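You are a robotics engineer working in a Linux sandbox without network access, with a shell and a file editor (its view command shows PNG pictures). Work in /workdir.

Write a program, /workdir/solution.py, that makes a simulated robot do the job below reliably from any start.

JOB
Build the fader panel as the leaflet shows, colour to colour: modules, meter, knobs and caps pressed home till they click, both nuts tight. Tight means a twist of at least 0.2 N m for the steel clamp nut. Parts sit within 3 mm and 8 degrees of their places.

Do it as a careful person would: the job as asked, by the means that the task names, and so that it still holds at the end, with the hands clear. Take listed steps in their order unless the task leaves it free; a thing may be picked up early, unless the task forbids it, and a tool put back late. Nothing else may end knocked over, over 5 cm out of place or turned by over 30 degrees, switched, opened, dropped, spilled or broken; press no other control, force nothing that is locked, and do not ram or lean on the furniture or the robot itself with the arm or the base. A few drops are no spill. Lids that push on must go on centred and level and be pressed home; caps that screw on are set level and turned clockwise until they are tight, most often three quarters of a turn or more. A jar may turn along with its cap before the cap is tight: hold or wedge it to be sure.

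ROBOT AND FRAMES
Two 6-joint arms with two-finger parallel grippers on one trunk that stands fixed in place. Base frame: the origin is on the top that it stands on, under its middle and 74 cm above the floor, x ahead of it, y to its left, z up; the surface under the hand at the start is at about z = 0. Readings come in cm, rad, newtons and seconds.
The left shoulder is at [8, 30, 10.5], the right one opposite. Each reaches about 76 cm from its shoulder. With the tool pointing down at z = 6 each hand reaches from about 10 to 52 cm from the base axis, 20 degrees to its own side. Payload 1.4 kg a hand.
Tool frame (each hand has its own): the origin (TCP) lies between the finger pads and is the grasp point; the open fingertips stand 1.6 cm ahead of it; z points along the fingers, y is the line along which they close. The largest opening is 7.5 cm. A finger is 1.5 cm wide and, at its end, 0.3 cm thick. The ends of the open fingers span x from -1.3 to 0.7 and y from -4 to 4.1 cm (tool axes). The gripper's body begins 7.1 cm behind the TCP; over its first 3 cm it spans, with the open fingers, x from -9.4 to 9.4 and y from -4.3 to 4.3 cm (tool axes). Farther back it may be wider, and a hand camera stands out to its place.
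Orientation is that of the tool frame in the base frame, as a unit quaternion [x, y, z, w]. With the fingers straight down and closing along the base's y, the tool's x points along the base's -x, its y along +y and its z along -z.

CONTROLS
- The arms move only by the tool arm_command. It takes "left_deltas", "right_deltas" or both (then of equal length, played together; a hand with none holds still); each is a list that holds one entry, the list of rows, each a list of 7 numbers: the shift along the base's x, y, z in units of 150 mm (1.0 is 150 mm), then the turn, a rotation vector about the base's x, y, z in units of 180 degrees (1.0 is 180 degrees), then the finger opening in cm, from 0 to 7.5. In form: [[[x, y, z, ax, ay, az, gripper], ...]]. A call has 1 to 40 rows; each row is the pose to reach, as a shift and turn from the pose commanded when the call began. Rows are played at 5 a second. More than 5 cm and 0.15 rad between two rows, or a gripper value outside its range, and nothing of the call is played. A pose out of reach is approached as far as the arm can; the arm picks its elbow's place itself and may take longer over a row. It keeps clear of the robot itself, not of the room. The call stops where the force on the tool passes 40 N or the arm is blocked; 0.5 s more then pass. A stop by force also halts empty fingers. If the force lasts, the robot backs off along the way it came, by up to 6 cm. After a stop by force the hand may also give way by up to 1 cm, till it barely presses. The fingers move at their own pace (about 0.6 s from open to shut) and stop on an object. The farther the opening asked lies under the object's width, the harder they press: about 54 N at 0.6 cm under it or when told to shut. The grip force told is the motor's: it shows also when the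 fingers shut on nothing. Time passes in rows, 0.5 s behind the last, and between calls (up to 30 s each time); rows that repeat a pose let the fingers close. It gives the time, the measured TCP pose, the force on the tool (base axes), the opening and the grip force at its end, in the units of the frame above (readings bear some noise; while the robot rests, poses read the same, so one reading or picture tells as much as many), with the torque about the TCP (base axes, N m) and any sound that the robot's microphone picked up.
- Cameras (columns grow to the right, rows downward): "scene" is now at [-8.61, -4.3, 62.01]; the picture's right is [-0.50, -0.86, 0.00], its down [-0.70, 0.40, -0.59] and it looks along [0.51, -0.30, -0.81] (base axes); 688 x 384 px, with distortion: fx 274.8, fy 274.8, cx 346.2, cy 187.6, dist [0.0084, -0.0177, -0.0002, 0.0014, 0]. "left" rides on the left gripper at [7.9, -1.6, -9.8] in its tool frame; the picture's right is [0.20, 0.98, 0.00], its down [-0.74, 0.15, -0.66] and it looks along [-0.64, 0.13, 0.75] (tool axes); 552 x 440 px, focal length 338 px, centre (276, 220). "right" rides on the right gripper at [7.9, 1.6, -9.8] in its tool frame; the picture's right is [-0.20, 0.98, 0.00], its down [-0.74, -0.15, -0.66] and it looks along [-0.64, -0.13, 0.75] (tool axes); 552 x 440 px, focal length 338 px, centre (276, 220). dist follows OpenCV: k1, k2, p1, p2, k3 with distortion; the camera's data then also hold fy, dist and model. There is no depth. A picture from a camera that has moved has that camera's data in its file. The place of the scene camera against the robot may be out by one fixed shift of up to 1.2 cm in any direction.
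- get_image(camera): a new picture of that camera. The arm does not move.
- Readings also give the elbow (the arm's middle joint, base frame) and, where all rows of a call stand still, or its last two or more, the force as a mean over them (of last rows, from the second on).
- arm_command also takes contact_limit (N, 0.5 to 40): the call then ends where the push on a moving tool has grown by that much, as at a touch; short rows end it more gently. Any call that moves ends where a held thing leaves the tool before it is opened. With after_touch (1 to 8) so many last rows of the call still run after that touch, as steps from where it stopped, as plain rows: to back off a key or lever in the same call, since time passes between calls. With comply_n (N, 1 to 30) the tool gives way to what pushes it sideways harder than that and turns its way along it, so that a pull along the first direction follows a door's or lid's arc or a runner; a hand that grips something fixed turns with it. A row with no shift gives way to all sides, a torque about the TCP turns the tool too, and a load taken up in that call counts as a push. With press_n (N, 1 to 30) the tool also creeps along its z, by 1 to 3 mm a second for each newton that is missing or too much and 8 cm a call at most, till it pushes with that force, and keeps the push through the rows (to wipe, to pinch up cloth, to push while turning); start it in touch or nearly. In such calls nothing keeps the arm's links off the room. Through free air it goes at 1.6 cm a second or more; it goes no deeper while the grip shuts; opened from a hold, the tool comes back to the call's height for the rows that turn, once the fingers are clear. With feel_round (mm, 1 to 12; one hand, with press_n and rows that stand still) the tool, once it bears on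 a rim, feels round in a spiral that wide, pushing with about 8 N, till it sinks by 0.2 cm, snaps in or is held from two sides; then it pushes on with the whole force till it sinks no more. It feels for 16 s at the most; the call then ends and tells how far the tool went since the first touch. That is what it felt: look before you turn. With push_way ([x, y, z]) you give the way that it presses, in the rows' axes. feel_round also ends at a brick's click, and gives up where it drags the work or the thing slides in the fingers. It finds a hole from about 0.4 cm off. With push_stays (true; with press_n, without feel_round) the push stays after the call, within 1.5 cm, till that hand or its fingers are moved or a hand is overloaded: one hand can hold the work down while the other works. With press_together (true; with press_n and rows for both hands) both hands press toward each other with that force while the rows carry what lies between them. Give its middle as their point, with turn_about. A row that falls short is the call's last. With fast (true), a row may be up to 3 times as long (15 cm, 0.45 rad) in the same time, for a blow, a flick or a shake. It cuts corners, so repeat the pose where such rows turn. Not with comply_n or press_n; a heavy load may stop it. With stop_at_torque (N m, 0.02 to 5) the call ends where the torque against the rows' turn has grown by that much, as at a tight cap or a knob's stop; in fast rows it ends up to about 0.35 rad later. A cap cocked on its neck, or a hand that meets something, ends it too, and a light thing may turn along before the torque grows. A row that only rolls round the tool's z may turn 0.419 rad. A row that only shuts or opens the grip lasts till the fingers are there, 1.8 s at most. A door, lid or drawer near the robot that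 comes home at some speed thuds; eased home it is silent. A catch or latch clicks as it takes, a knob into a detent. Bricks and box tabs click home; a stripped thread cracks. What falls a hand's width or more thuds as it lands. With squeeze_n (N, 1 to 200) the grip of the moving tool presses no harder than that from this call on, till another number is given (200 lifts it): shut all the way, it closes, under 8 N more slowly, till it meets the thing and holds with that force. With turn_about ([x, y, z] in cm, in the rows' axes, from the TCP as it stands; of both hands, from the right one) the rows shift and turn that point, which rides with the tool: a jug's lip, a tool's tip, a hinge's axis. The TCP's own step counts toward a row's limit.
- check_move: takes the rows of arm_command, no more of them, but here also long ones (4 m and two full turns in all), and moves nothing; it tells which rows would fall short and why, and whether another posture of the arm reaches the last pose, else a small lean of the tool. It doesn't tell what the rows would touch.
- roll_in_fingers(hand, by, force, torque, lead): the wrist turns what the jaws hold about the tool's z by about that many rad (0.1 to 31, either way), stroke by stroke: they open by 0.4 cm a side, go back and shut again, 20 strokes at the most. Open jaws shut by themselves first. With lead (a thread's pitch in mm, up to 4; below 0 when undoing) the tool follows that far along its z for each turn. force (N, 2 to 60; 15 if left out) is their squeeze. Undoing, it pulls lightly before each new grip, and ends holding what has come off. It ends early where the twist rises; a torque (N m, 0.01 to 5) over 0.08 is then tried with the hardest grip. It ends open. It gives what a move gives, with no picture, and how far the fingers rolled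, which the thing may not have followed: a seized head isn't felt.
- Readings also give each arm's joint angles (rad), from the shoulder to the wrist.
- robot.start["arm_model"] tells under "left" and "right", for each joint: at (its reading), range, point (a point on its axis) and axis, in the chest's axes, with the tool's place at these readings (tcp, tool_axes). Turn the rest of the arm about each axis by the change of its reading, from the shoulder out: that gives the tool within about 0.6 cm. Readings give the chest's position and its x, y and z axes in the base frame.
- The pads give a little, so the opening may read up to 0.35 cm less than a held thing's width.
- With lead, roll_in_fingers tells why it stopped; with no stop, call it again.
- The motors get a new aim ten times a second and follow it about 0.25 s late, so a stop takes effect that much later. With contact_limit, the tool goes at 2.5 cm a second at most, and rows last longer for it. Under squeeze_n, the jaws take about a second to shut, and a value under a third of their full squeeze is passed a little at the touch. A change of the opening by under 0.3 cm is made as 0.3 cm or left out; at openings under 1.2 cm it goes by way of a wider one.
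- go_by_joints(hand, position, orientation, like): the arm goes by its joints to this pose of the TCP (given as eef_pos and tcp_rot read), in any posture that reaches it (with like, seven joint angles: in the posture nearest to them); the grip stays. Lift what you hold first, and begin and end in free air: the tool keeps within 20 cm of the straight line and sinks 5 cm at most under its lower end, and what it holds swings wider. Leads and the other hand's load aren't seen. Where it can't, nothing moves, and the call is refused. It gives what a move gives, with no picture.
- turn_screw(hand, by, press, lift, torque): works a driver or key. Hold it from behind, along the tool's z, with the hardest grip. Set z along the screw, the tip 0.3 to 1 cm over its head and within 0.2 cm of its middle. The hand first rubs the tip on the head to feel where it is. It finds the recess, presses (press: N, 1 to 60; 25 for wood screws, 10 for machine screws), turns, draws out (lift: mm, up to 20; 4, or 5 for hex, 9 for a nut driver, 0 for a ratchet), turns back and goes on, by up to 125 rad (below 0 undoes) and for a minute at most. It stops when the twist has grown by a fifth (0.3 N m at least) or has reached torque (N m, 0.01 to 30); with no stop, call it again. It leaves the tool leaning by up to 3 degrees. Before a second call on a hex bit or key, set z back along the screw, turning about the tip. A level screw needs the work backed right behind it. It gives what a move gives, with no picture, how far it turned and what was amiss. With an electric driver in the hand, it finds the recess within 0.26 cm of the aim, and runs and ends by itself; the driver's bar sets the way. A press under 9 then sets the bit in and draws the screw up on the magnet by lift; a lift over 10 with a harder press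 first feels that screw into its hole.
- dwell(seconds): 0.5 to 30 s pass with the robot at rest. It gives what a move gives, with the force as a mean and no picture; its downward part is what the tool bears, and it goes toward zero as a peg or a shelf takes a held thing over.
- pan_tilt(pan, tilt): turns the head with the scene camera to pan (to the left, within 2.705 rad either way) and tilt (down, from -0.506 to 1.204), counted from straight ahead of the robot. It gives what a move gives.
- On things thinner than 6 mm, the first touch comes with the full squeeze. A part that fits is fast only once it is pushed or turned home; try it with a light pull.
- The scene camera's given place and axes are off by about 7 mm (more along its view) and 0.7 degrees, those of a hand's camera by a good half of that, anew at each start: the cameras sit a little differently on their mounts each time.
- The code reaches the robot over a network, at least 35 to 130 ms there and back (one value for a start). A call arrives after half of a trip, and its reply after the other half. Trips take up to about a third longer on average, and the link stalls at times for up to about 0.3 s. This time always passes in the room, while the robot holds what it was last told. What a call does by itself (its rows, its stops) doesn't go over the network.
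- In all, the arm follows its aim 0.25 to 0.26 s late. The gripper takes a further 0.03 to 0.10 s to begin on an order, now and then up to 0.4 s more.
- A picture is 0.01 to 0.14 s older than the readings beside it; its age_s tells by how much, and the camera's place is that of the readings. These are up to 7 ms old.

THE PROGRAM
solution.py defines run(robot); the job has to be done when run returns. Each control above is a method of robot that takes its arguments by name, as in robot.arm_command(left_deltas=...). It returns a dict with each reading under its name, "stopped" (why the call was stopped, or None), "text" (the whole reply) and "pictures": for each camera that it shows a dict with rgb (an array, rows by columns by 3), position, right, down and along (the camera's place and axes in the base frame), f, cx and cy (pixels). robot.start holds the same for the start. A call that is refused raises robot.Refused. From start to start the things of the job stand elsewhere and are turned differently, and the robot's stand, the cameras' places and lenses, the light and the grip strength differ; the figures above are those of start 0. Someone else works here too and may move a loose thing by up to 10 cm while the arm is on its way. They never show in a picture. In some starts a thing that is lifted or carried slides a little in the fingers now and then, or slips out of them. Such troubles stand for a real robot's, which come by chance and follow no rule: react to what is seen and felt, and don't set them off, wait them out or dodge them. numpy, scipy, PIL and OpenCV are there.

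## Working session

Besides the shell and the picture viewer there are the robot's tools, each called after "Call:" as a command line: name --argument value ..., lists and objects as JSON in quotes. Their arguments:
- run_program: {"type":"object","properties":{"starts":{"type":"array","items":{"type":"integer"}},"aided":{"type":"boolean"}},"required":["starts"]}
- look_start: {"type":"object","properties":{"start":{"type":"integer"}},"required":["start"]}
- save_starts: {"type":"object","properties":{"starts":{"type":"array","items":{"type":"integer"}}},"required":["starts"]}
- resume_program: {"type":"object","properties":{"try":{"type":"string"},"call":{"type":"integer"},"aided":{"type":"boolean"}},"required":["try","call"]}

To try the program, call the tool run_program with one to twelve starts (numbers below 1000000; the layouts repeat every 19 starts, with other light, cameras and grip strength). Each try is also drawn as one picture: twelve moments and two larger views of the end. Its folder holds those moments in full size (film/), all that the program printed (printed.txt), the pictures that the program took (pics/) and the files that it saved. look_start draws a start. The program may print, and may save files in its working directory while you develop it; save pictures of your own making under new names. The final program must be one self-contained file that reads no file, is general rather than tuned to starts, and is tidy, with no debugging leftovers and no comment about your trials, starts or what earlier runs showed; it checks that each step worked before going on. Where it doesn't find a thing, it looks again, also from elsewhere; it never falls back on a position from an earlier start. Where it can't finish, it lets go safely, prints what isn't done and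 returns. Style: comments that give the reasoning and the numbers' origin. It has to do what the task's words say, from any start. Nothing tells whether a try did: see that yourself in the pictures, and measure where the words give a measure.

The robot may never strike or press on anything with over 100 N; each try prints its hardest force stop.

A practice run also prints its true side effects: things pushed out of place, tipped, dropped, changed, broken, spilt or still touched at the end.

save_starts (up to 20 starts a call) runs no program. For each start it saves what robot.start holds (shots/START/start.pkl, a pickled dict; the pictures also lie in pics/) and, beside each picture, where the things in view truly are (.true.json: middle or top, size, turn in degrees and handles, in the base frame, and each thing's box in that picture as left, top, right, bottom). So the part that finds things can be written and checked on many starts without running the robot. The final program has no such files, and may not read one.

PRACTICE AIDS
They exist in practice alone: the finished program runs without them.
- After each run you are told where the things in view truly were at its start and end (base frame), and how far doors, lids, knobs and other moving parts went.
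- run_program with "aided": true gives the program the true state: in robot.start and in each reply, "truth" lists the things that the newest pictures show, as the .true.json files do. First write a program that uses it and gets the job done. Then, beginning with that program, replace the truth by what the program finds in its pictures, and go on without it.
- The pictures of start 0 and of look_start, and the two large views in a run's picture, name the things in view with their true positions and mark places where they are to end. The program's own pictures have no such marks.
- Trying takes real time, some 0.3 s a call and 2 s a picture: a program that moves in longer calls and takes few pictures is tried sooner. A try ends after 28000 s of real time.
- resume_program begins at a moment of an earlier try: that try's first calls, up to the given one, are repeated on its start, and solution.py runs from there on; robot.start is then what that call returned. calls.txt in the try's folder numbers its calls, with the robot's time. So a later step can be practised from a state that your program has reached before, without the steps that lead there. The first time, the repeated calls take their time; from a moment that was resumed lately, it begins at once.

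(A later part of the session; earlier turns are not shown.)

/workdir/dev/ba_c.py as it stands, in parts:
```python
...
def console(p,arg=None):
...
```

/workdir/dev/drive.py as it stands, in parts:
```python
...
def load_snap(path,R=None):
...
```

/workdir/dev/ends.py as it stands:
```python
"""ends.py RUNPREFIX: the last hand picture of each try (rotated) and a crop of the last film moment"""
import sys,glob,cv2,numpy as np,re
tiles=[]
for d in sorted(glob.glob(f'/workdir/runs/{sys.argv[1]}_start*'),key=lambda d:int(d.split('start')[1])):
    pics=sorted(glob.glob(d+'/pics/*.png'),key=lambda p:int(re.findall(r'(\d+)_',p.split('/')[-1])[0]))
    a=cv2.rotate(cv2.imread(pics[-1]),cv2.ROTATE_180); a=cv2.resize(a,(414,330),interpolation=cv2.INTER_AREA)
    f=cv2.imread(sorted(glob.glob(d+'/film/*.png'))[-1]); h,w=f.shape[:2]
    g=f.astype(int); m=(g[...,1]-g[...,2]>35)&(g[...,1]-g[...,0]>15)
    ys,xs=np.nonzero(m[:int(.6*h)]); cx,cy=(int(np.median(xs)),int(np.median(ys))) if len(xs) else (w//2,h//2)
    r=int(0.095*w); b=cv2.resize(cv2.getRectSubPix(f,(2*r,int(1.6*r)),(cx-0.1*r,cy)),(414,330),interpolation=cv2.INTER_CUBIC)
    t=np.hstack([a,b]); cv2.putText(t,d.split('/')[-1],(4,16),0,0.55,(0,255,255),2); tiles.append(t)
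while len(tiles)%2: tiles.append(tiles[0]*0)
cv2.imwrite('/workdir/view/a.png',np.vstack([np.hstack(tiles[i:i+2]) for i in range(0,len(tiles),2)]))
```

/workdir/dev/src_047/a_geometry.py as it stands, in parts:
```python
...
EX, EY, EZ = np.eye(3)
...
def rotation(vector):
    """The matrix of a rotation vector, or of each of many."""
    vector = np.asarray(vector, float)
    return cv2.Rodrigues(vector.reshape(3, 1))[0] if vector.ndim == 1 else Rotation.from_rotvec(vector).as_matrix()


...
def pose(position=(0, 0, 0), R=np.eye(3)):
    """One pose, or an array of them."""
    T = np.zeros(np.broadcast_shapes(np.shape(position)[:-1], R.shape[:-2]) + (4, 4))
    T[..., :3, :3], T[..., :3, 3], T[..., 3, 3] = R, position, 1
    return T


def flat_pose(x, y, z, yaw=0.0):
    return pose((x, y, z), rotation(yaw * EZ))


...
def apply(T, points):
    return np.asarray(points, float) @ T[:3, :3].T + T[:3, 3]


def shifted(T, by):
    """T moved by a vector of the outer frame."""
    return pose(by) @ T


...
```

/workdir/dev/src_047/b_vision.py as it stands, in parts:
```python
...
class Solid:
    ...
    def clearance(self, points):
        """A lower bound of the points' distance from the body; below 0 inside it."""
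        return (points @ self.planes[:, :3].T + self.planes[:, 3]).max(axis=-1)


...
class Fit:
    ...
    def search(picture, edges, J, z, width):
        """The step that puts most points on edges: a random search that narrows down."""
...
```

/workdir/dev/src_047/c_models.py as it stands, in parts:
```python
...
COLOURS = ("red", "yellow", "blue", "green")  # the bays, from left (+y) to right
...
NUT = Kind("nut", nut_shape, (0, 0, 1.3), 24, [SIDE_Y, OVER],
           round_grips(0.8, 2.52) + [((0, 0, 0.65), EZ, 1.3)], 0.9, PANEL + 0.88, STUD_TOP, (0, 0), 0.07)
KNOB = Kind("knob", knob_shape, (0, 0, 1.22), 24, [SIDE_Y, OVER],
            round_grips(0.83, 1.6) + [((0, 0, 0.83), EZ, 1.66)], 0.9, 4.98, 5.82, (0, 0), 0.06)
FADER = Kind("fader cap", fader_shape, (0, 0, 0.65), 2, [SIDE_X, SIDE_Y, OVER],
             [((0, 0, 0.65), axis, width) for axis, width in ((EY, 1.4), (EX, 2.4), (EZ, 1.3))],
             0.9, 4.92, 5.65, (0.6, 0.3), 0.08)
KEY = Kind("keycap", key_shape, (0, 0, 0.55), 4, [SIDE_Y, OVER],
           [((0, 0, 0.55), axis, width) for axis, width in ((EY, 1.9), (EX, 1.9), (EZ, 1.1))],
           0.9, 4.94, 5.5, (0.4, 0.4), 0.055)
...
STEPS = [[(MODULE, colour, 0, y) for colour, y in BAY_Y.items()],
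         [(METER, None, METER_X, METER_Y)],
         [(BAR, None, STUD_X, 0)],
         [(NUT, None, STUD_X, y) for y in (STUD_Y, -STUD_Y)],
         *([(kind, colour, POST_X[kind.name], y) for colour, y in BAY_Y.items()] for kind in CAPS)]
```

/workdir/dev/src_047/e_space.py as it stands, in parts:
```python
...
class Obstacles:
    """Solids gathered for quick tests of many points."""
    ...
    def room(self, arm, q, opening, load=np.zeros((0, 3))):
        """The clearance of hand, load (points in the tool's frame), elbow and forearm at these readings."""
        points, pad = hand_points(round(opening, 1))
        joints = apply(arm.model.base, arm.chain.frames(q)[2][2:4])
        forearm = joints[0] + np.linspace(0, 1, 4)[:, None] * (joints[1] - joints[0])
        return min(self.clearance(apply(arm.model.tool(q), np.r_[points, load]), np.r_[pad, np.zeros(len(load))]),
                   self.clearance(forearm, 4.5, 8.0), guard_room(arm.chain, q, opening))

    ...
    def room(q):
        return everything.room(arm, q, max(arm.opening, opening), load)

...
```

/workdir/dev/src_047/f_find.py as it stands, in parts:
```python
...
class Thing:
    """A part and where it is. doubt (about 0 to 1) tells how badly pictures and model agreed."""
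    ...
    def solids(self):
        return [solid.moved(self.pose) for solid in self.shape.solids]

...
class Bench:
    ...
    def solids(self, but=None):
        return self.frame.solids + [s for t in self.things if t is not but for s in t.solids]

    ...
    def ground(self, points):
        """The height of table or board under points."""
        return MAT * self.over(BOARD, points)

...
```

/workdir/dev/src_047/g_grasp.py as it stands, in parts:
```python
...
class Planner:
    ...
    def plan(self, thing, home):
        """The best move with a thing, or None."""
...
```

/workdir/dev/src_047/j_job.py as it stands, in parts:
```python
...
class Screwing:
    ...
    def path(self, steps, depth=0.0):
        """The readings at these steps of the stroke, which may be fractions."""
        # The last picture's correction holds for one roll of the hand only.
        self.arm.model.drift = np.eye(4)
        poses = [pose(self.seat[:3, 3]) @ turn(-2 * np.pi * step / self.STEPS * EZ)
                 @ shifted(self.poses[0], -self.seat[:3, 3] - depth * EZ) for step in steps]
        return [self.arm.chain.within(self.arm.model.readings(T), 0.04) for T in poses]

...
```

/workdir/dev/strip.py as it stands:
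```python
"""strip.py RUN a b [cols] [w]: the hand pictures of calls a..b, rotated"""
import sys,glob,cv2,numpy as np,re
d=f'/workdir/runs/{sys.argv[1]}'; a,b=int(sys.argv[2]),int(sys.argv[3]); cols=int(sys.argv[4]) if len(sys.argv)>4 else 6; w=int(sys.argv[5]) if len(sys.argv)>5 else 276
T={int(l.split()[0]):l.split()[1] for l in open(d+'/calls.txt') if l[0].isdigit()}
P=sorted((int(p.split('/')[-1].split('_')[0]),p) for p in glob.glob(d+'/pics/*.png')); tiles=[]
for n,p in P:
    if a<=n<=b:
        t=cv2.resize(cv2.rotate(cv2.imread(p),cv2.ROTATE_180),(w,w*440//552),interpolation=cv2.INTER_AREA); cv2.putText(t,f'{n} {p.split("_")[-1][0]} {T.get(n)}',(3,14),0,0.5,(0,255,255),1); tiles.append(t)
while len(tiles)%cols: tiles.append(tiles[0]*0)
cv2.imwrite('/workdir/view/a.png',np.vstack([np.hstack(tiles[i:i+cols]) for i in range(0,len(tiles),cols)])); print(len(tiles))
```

```bash
cd /workdir/dev && sed -n 1,25p t_p45.py; cat > t_mc.py <<'E'
"""t_mc.py SEED N: the planner on random places of small parts in the zones where they are laid out"""
import os; os.environ['OPENBLAS_NUM_THREADS']='1'
import sys; sys.path[:0]=['/workdir/dev','/workdir/src']
from drive import *
import re,time
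def snap_of(run,name):
    for l in open(f'/workdir/runs/{run}/dev.txt'):
        if '=====' in l and name in l: return load_snap(f'/workdir/runs/{run}/snap_{l.split()[0]}.pkl')
RUNS=['045_start47','045_start48','045_start49','045_start50','045_start55','043_start46','045_start52']
ZONES={'A':(-1.5,22.5,-45,-24),'B':(0,22.5,15,47.5),'C':(-16.5,-2,-44,-9),'D':(-27,-7,10,34)}
WHO={'A':[FADER,FADER,KEY,NUT],'B':[KNOB,KEY,NUT],'C':[KNOB],'D':[FADER,KEY]}
def make(seed):
    r=np.random.default_rng(seed); run=RUNS[r.integers(len(RUNS))]; z='ABCD'[r.integers(4)]; kind=WHO[z][r.integers(len(WHO[z]))]
    job=snap_of(run,'None nut' if kind is NUT else 'red knob'); B=job.bench; job.planner.failed=[]
    colour=None if kind is NUT else COLOURS[r.integers(4)]
    lying=r.random()<0.35
    while True:
        x0,x1,y0,y1=ZONES[z]; p=apply(B.console,(r.uniform(x0,x1),r.uniform(y0,y1),0))
        true=p-apply(B.console,(0,0,0))+dict(zip(RUNS,[(30,-13.5,0),(25,-8.5,0),(30,6.5,0),(30,-23.5,0),(30,-8.5,0),(30,-3.5,0),(30,-13.5,0)]))[run]
        d=np.linalg.norm(true[:2]-np.array([(0,0),(6.2,30),(6.2,-30)]),axis=1)
        if d[0]<8.5 or d[1:].min()<9 or d[1:].min()>52.5: continue
        R=rotation(r.uniform(-np.pi,np.pi)*EZ)@(kind.rests[1+r.integers(2 if kind is FADER else 1)] if lying else np.eye(3))
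        T=pose(p-R@kind.middle,R); level=B.ground(p); T=shifted(T,(level-apply(T,kind.corners)[:,2].min())*EZ)
        pts=apply(T,kind.points)
        if Obstacles(B.room[2:]+B.blocks+B.solids()).clearance(pts)<0.3: continue
        if level==0 and B.room[1].clearance(pts).min()<0: continue
        break
    t=Thing(kind,colour,T); B.things.append(t)
    part=[s for st in STEPS for s in st if s[0] is kind and s[1]==colour][r.integers(2) if kind is NUT else 0]
    return job,t,B.console@flat_pose(part[2],part[3],kind.seat),f'{seed} {run} {z} {t} {true[:2].round(1)} z{level:.0f} {"lying" if lying else "up"} mast {d[0]:.0f} foot {d[1:].min():.0f}'
if __name__=='__main__':
    for seed in range(int(sys.argv[1]),int(sys.argv[1])+int(sys.argv[2])):
        job,t,home,text=make(seed); t0=time.time(); m=job.planner.plan(t,home)
        print(text,'->',m and (m.arm.hand,m.direct,round(float(m.cost),1),round(float(m.opening-m.width),1)),'%.0fs'%(time.time()-t0),flush=True)
E
(timeout 560 python t_mc.py 0 400 > /tmp/mc0.txt 2>&1 &) ; timeout 560 python t_mc.py 1000 400 > /tmp/mc1.txt 2>&1; cat /tmp/mc?.txt | wc -l; grep -h "None [0-9]*s\|Error" /tmp/mc?.txt
```

```text
from drive import *
def setup(run,n,colour,kind,T=None):
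    job=load_snap(f'/workdir/runs/{run}/snap_{n}.pkl'); kind=KINDS[kind]
    part=[p for st in STEPS for p in st if p[0] is kind and p[1]==colour][0]
    home=job.bench.console@flat_pose(part[2],part[3],kind.seat)
    things=[t for t in job.bench.all_of(kind,colour) if not t.seated]
    if not things:
        from t_g8 import loads
        for l in loads(f'/workdir/runs/{run}/looks.pkl')[::-1]:
            f=[t for t in l['things'] if t[0]==kind.name and t[1]==colour and not t[3]]
            if l['n']<=n and f: things=[Thing(kind,colour,f[0][2])]; job.bench.things+=things; break
    job.planner.failed=[]
    return job,things[0],home
def tell(move): return move and (move.arm.hand,move.direct,round(move.cost,1),'lean',round(np.degrees(np.arccos(-move.pick[2,2]))),'open',round(move.opening,2),'guard',round(float(guard_room(move.arm.chain,move.arm.model.readings(move.pick),move.opening)),2))
if __name__=='__main__':
  for a in (('044_start3',1607,'green','keycap'),('044_start1',633,'blue','knob')):
    job,thing,home=setup(*a); print(thing.middle,tell(job.planner.plan(thing,home)))
    for last in (False,True):
      picks=Picks(thing,job.planner.obstacles(thing),(),CANTS,last)
      for arm in job.arms:
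        c=picks.cost_for(arm); ok=np.flatnonzero(np.isfinite(c))
        if not len(ok): continue
        room=guard_room(arm.chain,arm.model.rough_readings(picks.poses[ok]),3.0)
        out=[]
        for j in np.argsort(-room)[:400]:
800
231 045_start48 C red knob [ 12.3 -22.5] z0 lying mast 26 foot 10 -> None 2s
1253 045_start48 C yellow knob [ 12.6 -21.5] z0 up mast 25 foot 11 -> None 9s
```

```bash
cd /workdir/dev && python - <<'E'
import re,numpy as np
L=[l for f in ('/tmp/mc0.txt','/tmp/mc1.txt') for l in open(f)]
c=np.array([float(re.search(r"(True|False), ([\d.]+)",l).group(2)) if 'None ' not in l.split('->')[1] else 99 for l in L]); ly=np.array(['lying' in l for l in L])
print('up',np.percentile(c[~ly],[50,90,97,99]),'lying',np.percentile(c[ly],[50,90,97,99]))
for l,x,y in sorted(zip(L,c,ly),key=lambda t:-t[1]):
    if x>(17 if y else 8.5): print(l.strip())
E
```

```text
up [0.3   3.1   4.725 8.625] lying [ 8.6   18.6   20.305 22.262]
231 045_start48 C red knob [ 12.3 -22.5] z0 lying mast 26 foot 10 -> None 2s
1253 045_start48 C yellow knob [ 12.6 -21.5] z0 up mast 25 foot 11 -> None 9s
144 045_start49 D red fader cap [ 6.2 17.9] z0 lying mast 19 foot 12 -> ('left', False, 22.8, 1.1) 7s
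1325 043_start46 D yellow keycap [10.2 15.7] z0 lying mast 19 foot 15 -> ('right', False, 22.7, 2.0) 10s
1077 043_start46 D red keycap [17.6 30. ] z0 lying mast 35 foot 11 -> ('left', False, 22.1, 1.1) 4s
1236 045_start55 C red knob [ 15.8 -30.4] z0 lying mast 34 foot 10 -> ('right', False, 20.8, 1.1) 5s
320 045_start49 D blue fader cap [15.7 24.8] z0 lying mast 29 foot 11 -> ('left', False, 20.7, 2.0) 10s
1328 043_start46 B nut [48.5 17. ] z1 lying mast 51 foot 44 -> ('left', False, 20.7, 1.6) 9s
229 045_start50 D green fader cap [8.8 1.2] z0 lying mast 9 foot 29 -> ('left', False, 20.6, 1.6) 7s
1338 045_start49 C yellow knob [ 17.  -10.3] z0 lying mast 20 foot 22 -> ('left', False, 20.4, 0.7) 13s
306 043_start46 A yellow fader cap [ 48.8 -28.4] z1 lying mast 56 foot 43 -> ('right', False, 19.9, 1.6) 3s
1283 045_start52 C yellow knob [ 14.9 -35.3] z0 lying mast 38 foot 10 -> ('right', False, 19.8, 1.6) 4s
214 045_start47 A yellow fader cap [ 50.4 -48.5] z1 lying mast 70 foot 48 -> ('right', False, 19.6, 1.6) 3s
374 043_start46 A blue fader cap [ 51.3 -47.1] z0 lying mast 70 foot 48 -> ('right', False, 19.6, 0.7) 3s
1051 045_start47 D red fader cap [ 6.6 13.6] z0 lying mast 15 foot 16 -> ('left', False, 19.6, 1.6) 12s
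1106 045_start49 D green keycap [22.1 35.1] z1 lying mast 41 foot 17 -> ('left', False, 19.6, 0.7) 12s
23 045_start47 C yellow knob [ 15.3 -34.7] z0 lying mast 38 foot 10 -> ('right', False, 19.5, 1.1) 3s
120 045_start49 D red fader cap [13.3 18.3] z0 lying mast 23 foot 14 -> ('left', False, 19.4, 1.6) 7s
1393 045_start47 D blue fader cap [18.7 -1.1] z1 lying mast 19 foot 31 -> ('right', False, 19.4, 1.6) 8s
34 045_start47 A green fader cap [ 44.3 -48.3] z1 lying mast 66 foot 42 -> ('right', False, 19.2, 1.6) 4s
233 045_start47 A blue fader cap [ 39.3 -55.3] z1 lying mast 68 foot 42 -> ('right', False, 19.2, 1.6) 3s
1090 045_start49 C yellow knob [ 23.8 -33.8] z1 lying mast 41 foot 18 -> ('right', False, 19.1, 1.6) 7s
1196 045_start55 A red keycap [ 46.  -49.6] z1 lying mast 68 foot 44 -> ('right', False, 19.1, 1.1) 4s
1267 045_start55 A green fader cap [ 44.5 -41.3] z1 lying mast 61 foot 40 -> ('right', False, 19.1, 1.6) 4s
55 045_start52 D green keycap [7.7 8.4] z0 lying mast 11 foot 22 -> ('right', False, 19.0, 1.6) 7s
364 045_start50 A blue fader cap [ 34.2 -56.7] z1 lying mast 66 foot 39 -> ('right', False, 19.0, 1.6) 3s
1124 045_start52 A yellow fader cap [ 39.7 -54.8] z1 lying mast 68 foot 42 -> ('right', False, 19.0, 1.6) 3s
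70 045_start55 B blue knob [51.7 30.5] z0 lying mast 60 foot 46 -> ('left', False, 18.9, 1.6) 5s
25 045_start50 A nut [ 37.7 -68.4] z0 lying mast 78 foot 50 -> ('right', False, 18.6, 1.1) 3s
378 045_start55 C green knob [ 13.6 -44.8] z0 lying mast 47 foot 17 -> ('right', False, 18.6, 1.6) 3s
60 045_start48 B red keycap [47.2 34.6] z0 lying mast 59 foot 41 -> ('left', False, 18.5, 1.6) 4s
1064 043_start46 B yellow keycap [31.6 15.3] z1 lying mast 35 foot 29 -> ('right', False, 18.5, 1.6) 11s
329 045_start55 A nut [ 52.2 -43.8] z0 lying mast 68 foot 48 -> ('right', False, 18.4, 1.6) 5s
1176 045_start50 D red fader cap [  3.2 -13.7] z0 lying mast 14 foot 17 -> ('right', False, 18.4, 1.6) 9s
1271 045_start49 D blue keycap [ 9.3 16.4] z0 lying mast 19 foot 14 -> ('left', False, 18.4, 1.6) 11s
1275 045_start49 A nut [ 51.8 -20.7] z0 lying mast 56 foot 47 -> ('right', False, 18.4, 1.1) 3s
1384 045_start52 B blue knob [48.6 14.5] z1 lying mast 51 foot 45 -> ('left', False, 18.4, 1.6) 7s
1001 045_start52 C green knob [ 25.7 -54.8] z1 lying mast 61 foot 32 -> ('right', False, 18.2, 1.6) 3s
1364 045_start47 D blue keycap [11.4  2.6] z0 lying mast 12 foot 28 -> ('right', False, 18.2, 1.6) 9s
108 045_start47 D blue keycap [9.9 2.1] z0 lying mast 10 foot 28 -> ('left', False, 18.1, 1.6) 9s
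351 045_start55 C red knob [ 21.5 -32.2] z1 lying mast 39 foot 15 -> ('right', False, 18.1, 1.6) 5s
26 045_start52 B red keycap [46.3 27.8] z0 lying mast 54 foot 40 -> ('left', False, 18.0, 1.6) 4s
279 045_start55 A green keycap [ 32.7 -49.5] z1 lying mast 59 foot 33 -> ('right', False, 18.0, 1.6) 3s
366 045_start47 A blue fader cap [ 40.8 -39.3] z1 lying mast 57 foot 36 -> ('right', False, 18.0, 1.6) 3s
1109 045_start55 B nut [47.   9.1] z1 lying mast 48 foot 46 -> ('left', False, 18.0, 1.6) 6s
1 045_start50 C green knob [ 27.5 -56.6] z1 lying mast 63 foot 34 -> ('right', False, 17.9, 1.6) 3s
346 045_start50 A blue keycap [ 31.6 -62. ] z1 lying mast 70 foot 41 -> ('right', False, 17.9, 1.6) 3s
1034 045_start55 D red keycap [13.3 17.8] z0 lying mast 22 foot 14 -> ('right', False, 17.9, 1.6) 7s
1070 045_start47 A green keycap [ 44.  -43.8] z1 lying mast 62 foot 40 -> ('right', False, 17.9, 1.6) 3s
1296 045_start55 A blue keycap [ 39.6 -45.1] z1 lying mast 60 foot 37 -> ('right', False, 17.9, 1.6) 3s
30 045_start47 A nut [ 36.6 -56.2] z1 lying mast 67 foot 40 -> ('right', False, 17.8, 1.6) 3s
64 045_start50 D blue keycap [9.1 6.9] z0 lying mast 11 foot 23 -> ('right', False, 17.8, 1.6) 6s
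208 045_start52 D blue keycap [14.1 18.8] z0 lying mast 24 foot 14 -> ('left', False, 17.8, 1.6) 6s
344 045_start48 C red knob [ 13.8 -20. ] z1 up mast 24 foot 13 -> ('left', False, 14.8, 0.7) 21s
228 045_start55 C blue knob [ 17.6 -26.3] z0 up mast 32 foot 12 -> ('right', False, 14.6, 0.7) 3s
1246 043_start46 C red knob [ 17.  -32.4] z0 up mast 37 foot 11 -> ('right', False, 11.3, 0.7) 9s
300 045_start47 C green knob [ 17.3 -31.2] z0 up mast 36 foot 11 -> ('right', False, 9.1, 1.1) 11s
10 043_start46 D red fader cap [17.2 26.9] z0 up mast 32 foot 11 -> ('right', False, 8.7, 1.1) 3s
```

```bash
cd /workdir
cmp solution.py dev/built_047.py
```

```text
(no output)
```

Call:
run_program --starts '[64,65,66,67,68,69,70,71]'

```text
start 64: the program ran to its end; ended at 1870 s after 1357 calls; force stops 0; side effects: none; picture: runs/048_start64/film.png
truly, at the start (base frame, cm): module clamp bar middle [46.5, -13.5, 2.3], turned -90.0 degrees; red channel module middle [29.5, -36.5, 3.1], turned -90.0 degrees; red gain knob middle [26.7, -49.4, 1.9], turned -58.0 degrees; red fader cap middle [13.7, 6.2, 0.7], turned 135.0 degrees; red square keycap middle [32.8, 31.5, 0.6], turned 17.0 degrees; yellow channel module middle [29.5, -44.5, 3.1], turned -90.0 degrees; yellow gain knob middle [50.3, 7.1, 1.9], turned 75.0 degrees; yellow fader cap middle [36.2, -52.8, 1.7], turned -39.0 degrees; yellow square keycap middle [46.7, -51.1, 1.6], turned -25.0 degrees; blue channel module middle [29.5, 11.5, 3.1], turned -90.0 degrees; blue gain knob middle [16.9, -33.8, 0.8], turned -91.0 degrees; blue fader cap middle [51.5, -48.8, 1.2], turned 114.0 degrees; blue square keycap middle [45.8, 24.5, 1.0], turned 80.0 degrees; green channel module middle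 [29.5, 3.5, 3.1], turned -90.0 degrees; green gain knob middle [45.4, 27.6, 0.9], turned -10.0 degrees; green fader cap middle [45.7, -56.4, 1.7], turned -135.0 degrees
truly, at the end (base frame, cm): module clamp bar middle [38.3, -13.5, 5.2], turned 90.0 degrees; red channel module middle [30.0, -7.2, 4.1], turned -90.0 degrees; red gain knob middle [35.3, -7.2, 5.8], turned -56.0 degrees; red fader cap middle [27.4, -7.2, 5.6], turned 89.0 degrees; red square keycap middle [23.3, -7.2, 5.5], turned 1.0 degrees; yellow channel module middle [30.0, -11.4, 4.1], turned -90.0 degrees; yellow gain knob middle [35.3, -11.4, 5.8], turned 90.0 degrees; yellow fader cap middle [27.4, -11.4, 5.6], turned -91.0 degrees; yellow square keycap middle [23.3, -11.4, 5.5], turned 89.0 degrees; blue channel module middle [30.0, -15.6, 4.1], turned -90.0 degrees; blue gain knob middle [35.3, -15.6, 5.8], turned 134.0 degrees; blue fader cap middle [27.4, -15.6, 5.6], turned 90.0 degrees; blue square keycap middle [23.3, -15.6, 5.5], turned 178.0 degrees; green channel module middle [30.0, -19.8, 4.1], turned -90.0 degrees; green gain knob middle [35.3, -19.8, 5.8], turned 164.0 degrees; green fader cap middle [27.4, -19.8, 5.6], turned -89.0 degrees
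Trying again: the fingers didn't get the blue module as planned
Trying again: the green fader cap has left the fingers
The panel is built.

start 65: the program ran to its end; ended at 977 s after 607 calls; force stops 0; side effects: none; picture: runs/048_start65/film.png
truly, at the start (base frame, cm): module clamp bar middle [46.5, -3.5, 2.3], turned -90.0 degrees; red channel module middle [29.5, -26.5, 3.1], turned -90.0 degrees; red fader cap middle [3.0, 11.0, 0.7], turned 0.0 degrees; red square keycap middle [38.6, 39.6, 0.6], turned -26.0 degrees; yellow channel module middle [29.5, -34.5, 3.1], turned -90.0 degrees; yellow gain knob middle [40.2, 34.8, 0.9], turned 9.0 degrees; yellow fader cap middle [32.1, -39.8, 1.7], turned 171.0 degrees; yellow square keycap middle [40.3, -45.3, 1.6], turned 94.0 degrees; blue channel module middle [29.5, 21.5, 3.1], turned -90.0 degrees; blue fader cap middle [47.7, -44.3, 1.7], turned 1.0 degrees; blue square keycap middle [33.1, 29.1, 1.6], turned -180.0 degrees; green channel module middle [29.5, 13.5, 3.1], turned -90.0 degrees; green gain knob middle [46.6, 29.5, 1.9], turned -94.0 degrees; green fader cap middle [37.0, -44.5, 1.7], turned -9.0 degrees; green square keycap middle [15.8, 13.5, 0.6], turned 73.0 degrees; needle meter middle [45.5, -25.3, 2.8], turned 81.0 degrees
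truly, at the end (base frame, cm): module clamp bar middle [38.3, -3.5, 5.2], turned -90.0 degrees; red channel module middle [30.0, 2.8, 4.1], turned -90.0 degrees; red gain knob middle [15.0, -42.4, 0.8], turned -164.0 degrees; red fader cap middle [3.0, 11.0, 0.7], turned 0.0 degrees; red square keycap middle [38.6, 39.6, 0.6], turned -26.0 degrees; yellow channel module middle [30.0, -1.4, 4.1], turned -90.0 degrees; yellow gain knob middle [40.2, 34.8, 0.9], turned 9.0 degrees; yellow fader cap middle [32.1, -39.8, 1.7], turned 171.0 degrees; yellow square keycap middle [40.3, -45.3, 1.6], turned 94.0 degrees; blue channel module middle [30.0, -5.6, 4.1], turned -90.0 degrees; blue gain knob middle [14.0, -39.9, 0.9], turned 128.0 degrees; blue fader cap middle [47.7, -44.3, 1.7], turned 1.0 degrees; blue square keycap middle [33.1, 29.1, 1.6], turned -180.0 degrees; green channel module middle [30.0, -9.8, 4.1], turned -90.0 degrees; green gain knob middle [46.6, 29.5, 1.9], turned -94.0 degrees; green fader cap middle [37.0, -44.5, 1.7], turned -9.0 degrees
Trying again: the meter has left the fingers
Trying again: the nut isn't seen in the fingers
Not laid down yet: the nut has left the fingers
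Trying again: no view of that place
Trying again: no view of that place
Trying again: no view of that place
Trying again: no view of that place
Trying again: no view of that place
Trying again: no view of that place
Trying again: no view of that place
Trying again: no view of that place
Trying again: no view of that place
Trying again: no view of that place
Stopped: the leaflet's next step can't be begun
Not done: nut, red knob, yellow knob, blue knob, green knob, red fader cap, yellow fader cap, blue fader cap, green fader cap, red keycap, yellow keycap, blue keycap, green keycap, tightening the nuts

start 66: the program ran to its end; ended at 1917 s after 1613 calls; force stops 0; side effects: none; picture: runs/048_start66/film.png
truly, at the start (base frame, cm): module clamp bar middle [46.5, -13.5, 2.3], turned -90.0 degrees; red channel module middle [29.5, -36.5, 3.1], turned -90.0 degrees; red gain knob middle [20.6, -49.5, 1.9], turned 82.0 degrees; red fader cap middle [11.7, 8.0, 0.7], turned 168.0 degrees; red square keycap middle [41.5, 24.8, 1.0], turned -103.0 degrees; yellow channel module middle [29.5, -44.5, 3.1], turned -90.0 degrees; yellow gain knob middle [40.7, 13.0, 1.9], turned -96.0 degrees; yellow fader cap middle [43.9, -43.0, 1.7], turned 82.0 degrees; yellow square keycap middle [49.8, -54.5, 1.6], turned -76.0 degrees; blue channel module middle [29.5, 11.5, 3.1], turned -90.0 degrees; blue gain knob middle [22.3, -56.0, 1.9], turned -52.0 degrees; blue fader cap middle [49.9, -24.9, 1.7], turned 24.0 degrees; blue square keycap middle [49.1, 29.5, 0.6], turned 33.0 degrees; green channel module middle [29.5, 3.5, 3.1], turned -90.0 degrees; green gain knob middle [50.1, 7.6, 1.9], turned 168.0 degrees; green square keycap middle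 [17.8, 6.5, 1.2], turned 126.0 degrees
truly, at the end (base frame, cm): module clamp bar middle [38.4, -13.4, 5.2], turned 90.0 degrees; red channel module middle [30.0, -7.2, 4.1], turned -90.0 degrees; red gain knob middle [35.3, -7.2, 5.8], turned 147.0 degrees; red fader cap middle [27.4, -7.2, 5.6], turned 90.0 degrees; red square keycap middle [23.3, -7.2, 5.5], turned 88.0 degrees; yellow channel module middle [30.0, -11.4, 4.1], turned -90.0 degrees; yellow gain knob middle [35.3, -11.4, 5.8], turned -63.0 degrees; yellow fader cap middle [27.4, -11.4, 5.6], turned 90.0 degrees; yellow square keycap middle [23.3, -11.4, 5.5], turned -1.0 degrees; blue channel module middle [30.0, -15.6, 4.1], turned -90.0 degrees; blue gain knob middle [35.3, -15.6, 5.8], turned -52.0 degrees; blue fader cap middle [27.4, -15.6, 5.6], turned 90.0 degrees; blue square keycap middle [23.3, -15.6, 5.5], turned -91.0 degrees; green channel module middle [30.0, -19.8, 4.1], turned -90.0 degrees; green gain knob middle [35.3, -19.8, 5.8], turned 72.0 degrees; green fader cap middle [27.4, -19.8, 5.6], turned -90.0 degrees
Trying again: the nut isn't seen in the fingers
Not laid down yet: the nut has left the fingers
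Trying again: the nut has left the fingers
Trying again: the red knob has left the fingers
The panel is built.

start 67: the program ran to its end; ended at 1661 s after 1201 calls; force stops 0; side effects: none; picture: runs/048_start67/film.png
truly, at the start (base frame, cm): module clamp bar middle [41.5, -8.5, 2.3], turned -90.0 degrees; red channel module middle [24.5, -31.5, 3.1], turned -90.0 degrees; red gain knob middle [12.2, -47.8, 0.8], turned -89.0 degrees; red fader cap middle [-0.5, 15.4, 0.7], turned 64.0 degrees; red square keycap middle [31.4, 21.0, 1.6], turned -71.0 degrees; yellow channel module middle [24.5, -39.5, 3.1], turned -90.0 degrees; yellow gain knob middle [35.5, 34.1, 0.9], turned 21.0 degrees; yellow fader cap middle [36.3, -34.4, 1.7], turned 139.0 degrees; yellow square keycap middle [47.0, -49.2, 1.0], turned -113.0 degrees; blue channel module middle [24.5, 16.5, 3.1], turned -90.0 degrees; blue gain knob middle [11.7, -17.7, 0.9], turned 96.0 degrees; blue fader cap middle [44.2, -33.3, 1.7], turned 80.0 degrees; blue square keycap middle [29.8, 35.0, 0.6], turned 61.0 degrees; green channel module middle [24.5, 8.5, 3.1], turned -90.0 degrees; green gain knob middle [41.1, 14.5, 1.9], turned 158.0 degrees; green fader cap middle [39.8, -48.2, 1.7], turned 57.0 degrees
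truly, at the end (base frame, cm): module clamp bar middle [33.4, -8.4, 5.2], turned -90.0 degrees; red channel module middle [25.0, -2.2, 4.1], turned -90.0 degrees; red gain knob middle [30.3, -2.2, 5.8], turned 145.0 degrees; red fader cap middle [22.4, -2.2, 5.6], turned -90.0 degrees; red square keycap middle [18.3, -2.2, 5.5], turned 91.0 degrees; yellow channel module middle [25.0, -6.4, 4.1], turned -90.0 degrees; yellow gain knob middle [30.3, -6.4, 5.8], turned 19.0 degrees; yellow fader cap middle [22.4, -6.4, 5.6], turned 91.0 degrees; yellow square keycap middle [18.3, -6.4, 5.5], turned 91.0 degrees; blue channel module middle [25.0, -10.6, 4.1], turned -90.0 degrees; blue gain knob middle [30.3, -10.6, 5.8], turned 97.0 degrees; blue fader cap middle [22.4, -10.6, 5.6], turned 90.0 degrees; blue square keycap middle [18.3, -10.6, 5.5], turned -1.0 degrees; green channel module middle [25.0, -14.8, 4.1], turned -90.0 degrees; green gain knob middle [30.3, -14.8, 5.8], turned -52.0 degrees; green fader cap middle [22.4, -14.8, 5.6], turned 90.0 degrees
Trying again: the fingers didn't get the yellow keycap as planned
The panel is built.

start 68: the program ran to its end; ended at 1746 s after 1187 calls; force stops 0; side effects: none; picture: runs/048_start68/film.png
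truly, at the start (base frame, cm): module clamp bar middle [46.5, 6.5, 2.3], turned -90.0 degrees; red channel module middle [29.5, -16.5, 3.1], turned -90.0 degrees; red gain knob middle [20.0, -31.7, 1.9], turned 125.0 degrees; red fader cap middle [17.1, 31.0, 0.7], turned 114.0 degrees; red square keycap middle [46.7, 24.1, 1.6], turned 83.0 degrees; yellow channel module middle [29.5, -24.5, 3.1], turned -90.0 degrees; yellow gain knob middle [46.4, 46.3, 0.9], turned 169.0 degrees; yellow fader cap middle [49.5, -31.0, 1.7], turned 80.0 degrees; yellow square keycap middle [42.1, -18.0, 1.6], turned -21.0 degrees; blue channel module middle [29.5, 31.5, 3.1], turned -90.0 degrees; blue gain knob middle [16.7, -14.4, 0.9], turned -31.0 degrees; blue fader cap middle [40.8, -36.2, 1.7], turned -146.0 degrees; blue square keycap middle [50.1, 36.8, 1.6], turned 156.0 degrees; green channel module middle [29.5, 23.5, 3.1], turned -90.0 degrees; green gain knob middle [51.4, 30.5, 0.8], turned -99.0 degrees; green fader cap middle [32.3, -35.1, 1.7], turned 118.0 degrees
truly, at the end (base frame, cm): module clamp bar middle [38.3, 6.5, 5.2], turned -91.0 degrees; red channel module middle [30.0, 12.8, 4.1], turned -90.0 degrees; red gain knob middle [35.3, 12.8, 5.8], turned 109.0 degrees; red fader cap middle [27.4, 12.8, 5.6], turned -89.0 degrees; red square keycap middle [23.3, 12.8, 5.5], turned -89.0 degrees; yellow channel module middle [30.0, 8.6, 4.1], turned -90.0 degrees; yellow gain knob middle [35.3, 8.6, 5.8], turned 168.0 degrees; yellow fader cap middle [27.4, 8.6, 5.6], turned 91.0 degrees; yellow square keycap middle [23.3, 8.6, 5.5], turned -1.0 degrees; blue channel module middle [30.0, 4.4, 4.1], turned -90.0 degrees; blue gain knob middle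 [35.3, 4.4, 5.8], turned -29.0 degrees; blue fader cap middle [27.4, 4.4, 5.6], turned -90.0 degrees; blue square keycap middle [23.3, 4.4, 5.5], turned 90.0 degrees; green channel module middle [30.0, 0.2, 4.1], turned -90.0 degrees; green gain knob middle [35.3, 0.2, 5.8], turned -121.0 degrees; green fader cap middle [27.4, 0.2, 5.6], turned 89.0 degrees
Trying again: the red fader cap isn't seen in the fingers
The panel is built.

start 69: the program ran to its end; ended at 1415 s after 1054 calls; force stops 0; side effects: none; picture: runs/048_start69/film.png
truly, at the start (base frame, cm): module clamp bar middle [46.5, -23.5, 2.3], turned -90.0 degrees; red channel module middle [29.5, -46.5, 3.1], turned -90.0 degrees; red gain knob middle [16.1, -48.7, 0.9], turned 82.0 degrees; red fader cap middle [5.7, -10.4, 0.7], turned -46.0 degrees; red square keycap middle [39.3, 21.0, 0.6], turned -148.0 degrees; yellow channel module middle [35.0, -57.1, 3.1], turned 93.0 degrees; yellow gain knob middle [43.8, 11.6, 1.9], turned -97.0 degrees; yellow fader cap middle [41.9, -65.1, 1.7], turned 158.0 degrees; yellow square keycap middle [38.3, -65.8, 1.6], turned -36.0 degrees; blue channel module middle [29.5, 1.5, 3.1], turned -90.0 degrees; blue gain knob middle [27.8, -50.9, 1.9], turned -75.0 degrees; blue fader cap middle [49.9, -54.3, 1.7], turned 80.0 degrees; blue square keycap middle [39.1, 6.3, 1.6], turned 43.0 degrees; green channel module middle [29.5, -6.5, 3.1], turned -90.0 degrees; green gain knob middle [47.4, 1.1, 1.9], turned 0.0 degrees; green square keycap middle [10.5, 3.1, 0.6], turned -112.0 degrees
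truly, at the end (base frame, cm): module clamp bar middle [38.3, -23.5, 5.2], turned -91.0 degrees; red channel module middle [30.0, -17.2, 4.1], turned -90.0 degrees; red gain knob middle [35.3, -17.2, 5.8], turned 171.0 degrees; red fader cap middle [27.4, -17.2, 5.6], turned -90.0 degrees; red square keycap middle [23.3, -17.2, 5.5], turned 89.0 degrees; yellow channel module middle [30.0, -21.4, 4.1], turned -90.0 degrees; yellow gain knob middle [35.3, -21.4, 5.8], turned -131.0 degrees; yellow fader cap middle [27.4, -21.4, 5.6], turned 89.0 degrees; yellow square keycap middle [23.3, -21.4, 5.5], turned 90.0 degrees; blue channel module middle [30.0, -25.6, 4.1], turned -90.0 degrees; blue gain knob middle [35.3, -25.6, 5.8], turned -74.0 degrees; blue fader cap middle [27.4, -25.6, 5.6], turned 90.0 degrees; blue square keycap middle [23.3, -25.6, 5.5], turned 90.0 degrees; green channel module middle [30.0, -29.8, 4.1], turned -90.0 degrees; green gain knob middle [35.3, -29.8, 5.8], turned -1.0 degrees; green fader cap middle [27.4, -29.8, 5.6], turned -90.0 degrees
The panel is built.

start 70: the program ran to its end; ended at 1864 s after 1316 calls; force stops 0; side effects: none; picture: runs/048_start70/film.png
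truly, at the start (base frame, cm): module clamp bar middle [46.5, -13.5, 2.3], turned -90.0 degrees; red channel module middle [29.5, -36.5, 3.1], turned -90.0 degrees; red gain knob middle [16.7, -57.3, 0.9], turned -19.0 degrees; red fader cap middle [9.4, 15.9, 0.7], turned 71.0 degrees; red square keycap middle [47.8, 13.4, 1.6], turned 8.0 degrees; yellow channel module middle [29.5, -44.5, 3.1], turned -90.0 degrees; yellow gain knob middle [41.1, 17.3, 1.9], turned -171.0 degrees; yellow fader cap middle [38.2, -58.3, 0.7], turned -74.0 degrees; yellow square keycap middle [51.5, -48.1, 1.0], turned 3.0 degrees; blue channel module middle [29.5, 11.5, 3.1], turned -90.0 degrees; blue fader cap middle [47.5, -45.6, 1.7], turned -92.0 degrees; blue square keycap middle [34.7, 25.0, 1.0], turned 163.0 degrees; green channel module middle [29.5, 3.5, 3.1], turned -90.0 degrees; green gain knob middle [43.5, 8.6, 1.9], turned -21.0 degrees; green fader cap middle [47.0, -52.6, 1.7], turned -94.0 degrees; green square keycap middle [8.8, 9.0, 0.6], turned 58.0 degrees
truly, at the end (base frame, cm): module clamp bar middle [38.3, -13.5, 5.2], turned 89.0 degrees; red channel module middle [30.0, -7.2, 4.1], turned -90.0 degrees; red gain knob middle [35.3, -7.2, 5.8], turned 88.0 degrees; red fader cap middle [27.4, -7.2, 5.6], turned -90.0 degrees; red square keycap middle [23.3, -7.2, 5.5], turned -2.0 degrees; yellow channel module middle [30.0, -11.4, 4.1], turned -90.0 degrees; yellow gain knob middle [35.3, -11.4, 5.8], turned 99.0 degrees; yellow fader cap middle [27.4, -11.4, 5.6], turned -90.0 degrees; yellow square keycap middle [23.3, -11.4, 5.5], turned 90.0 degrees; blue channel module middle [30.0, -15.6, 4.1], turned -90.0 degrees; blue gain knob middle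 [35.3, -15.6, 5.8], turned 73.0 degrees; blue fader cap middle [27.4, -15.6, 5.6], turned -90.0 degrees; blue square keycap middle [23.3, -15.6, 5.5], turned -2.0 degrees; green channel module middle [30.0, -19.8, 4.1], turned -90.0 degrees; green gain knob middle [35.3, -19.8, 5.8], turned -19.0 degrees; green fader cap middle [27.4, -19.8, 5.6], turned -90.0 degrees
Trying again: the red fader cap has left the fingers
Trying again: the blue keycap has left the fingers
The panel is built.

start 71: the program ran to its end; ended at 1683 s after 1239 calls; force stops 0; side effects: none; picture: runs/048_start71/film.png
truly, at the start (base frame, cm): module clamp bar middle [46.5, -13.5, 2.3], turned -90.0 degrees; red channel module middle [29.5, -36.5, 3.1], turned -90.0 degrees; red fader cap middle [7.3, 10.9, 0.7], turned -165.0 degrees; red square keycap middle [39.5, 22.9, 1.6], turned 164.0 degrees; yellow channel module middle [29.5, -44.5, 3.1], turned -90.0 degrees; yellow gain knob middle [47.3, 8.8, 1.9], turned 48.0 degrees; yellow fader cap middle [43.6, -48.4, 1.7], turned 149.0 degrees; yellow square keycap middle [46.6, -55.3, 1.6], turned -163.0 degrees; blue channel module middle [29.5, 11.5, 3.1], turned -90.0 degrees; blue gain knob middle [18.9, -51.5, 1.9], turned 44.0 degrees; blue fader cap middle [47.3, -43.1, 1.7], turned 121.0 degrees; blue square keycap middle [52.2, 8.3, 1.0], turned 85.0 degrees; green channel module middle [29.5, 3.5, 3.1], turned -90.0 degrees; green gain knob middle [45.3, 17.9, 1.9], turned -179.0 degrees; green square keycap middle [17.7, 14.8, 1.1], turned 125.0 degrees; needle meter middle [45.7, -30.5, 2.8], turned -90.0 degrees
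truly, at the end (base frame, cm): module clamp bar middle [38.4, -13.5, 5.2], turned -90.0 degrees; red channel module middle [30.0, -7.2, 4.1], turned -90.0 degrees; red gain knob middle [35.3, -7.2, 5.8], turned -49.0 degrees; red fader cap middle [27.4, -7.2, 5.6], turned -90.0 degrees; red square keycap middle [23.3, -7.2, 5.5], turned 180.0 degrees; yellow channel module middle [30.0, -11.4, 4.1], turned -90.0 degrees; yellow gain knob middle [35.3, -11.4, 5.8], turned -11.0 degrees; yellow fader cap middle [27.4, -11.4, 5.6], turned 91.0 degrees; yellow square keycap middle [23.3, -11.4, 5.5], turned 2.0 degrees; blue channel module middle [30.0, -15.6, 4.1], turned -90.0 degrees; blue gain knob middle [35.3, -15.6, 5.8], turned 59.0 degrees; blue fader cap middle [27.4, -15.6, 5.6], turned 90.0 degrees; blue square keycap middle [23.3, -15.6, 5.5], turned 90.0 degrees; green channel module middle [30.0, -19.8, 4.1], turned -90.0 degrees; green gain knob middle [35.3, -19.8, 5.8], turned 146.0 degrees; green fader cap middle [27.4, -19.8, 5.6], turned -91.0 degrees
Trying again: the fingers didn't get the blue module as planned
Trying again: the fingers didn't get the green keycap as planned
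The panel is built.
```

```bash
cd /workdir; tail -70 runs/048_start65/calls.txt | awk '{printf "%s:%s:%s  ", $1,$2,substr($4,1,5)} END {print ""}'; ls runs/048_start65/pics/*.png | sed 's/.*\///; s/_.*//' | sort -n | tail -30 | tr '\n' ' '; python dev/strip.py 048_start65 575 700 5 320
```

```text
538:798.1:arm_c  539:799.2:dwell  540:799.2:get_i  541:804.0:arm_c  542:805.1:dwell  543:808.8:arm_c  544:809.9:dwell  545:810.0:get_i  546:815.3:arm_c  547:816.4:dwell  548:816.4:get_i  549:818.8:arm_c  550:819.9:dwell  551:820.0:get_i  552:822.8:arm_c  553:823.9:dwell  554:825.0:dwell  555:825.2:get_i  556:829.9:arm_c  557:831.0:dwell  558:831.1:get_i  559:836.7:arm_c  560:837.8:dwell  561:837.9:get_i  562:842.7:arm_c  563:843.8:dwell  564:843.9:get_i  565:849.8:arm_c  566:850.9:dwell  567:851.0:get_i  568:859.7:arm_c  569:860.8:dwell  570:860.9:get_i  571:869.8:arm_c  572:871.6:arm_c  573:872.7:dwell  574:872.8:get_i  575:879.3:arm_c  576:880.4:dwell  577:880.5:get_i  578:887.0:arm_c  579:888.0:dwell  580:889.1:dwell  581:889.2:get_i  582:893.8:arm_c  583:894.9:dwell  584:895.0:get_i  585:898.7:arm_c  586:899.8:dwell  587:899.9:get_i  588:907.1:arm_c  589:908.2:dwell  590:908.3:get_i  591:913.3:arm_c  592:914.4:dwell  593:914.5:get_i  594:922.3:arm_c  595:923.4:dwell  596:923.5:get_i  597:927.8:arm_c  598:928.9:dwell  599:929.0:get_i  600:932.5:arm_c  601:933.6:dwell  602:933.7:get_i  603:938.8:arm_c  604:939.8:dwell  605:939.9:get_i  606:976.1:arm_c  607:977.2:dwell  
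520 529 539 548 557 571 574 579 585 591 596 599 602 606 610 613 616 619 622 626 630 634 637 640 643 646 649 653 656 659 25
```

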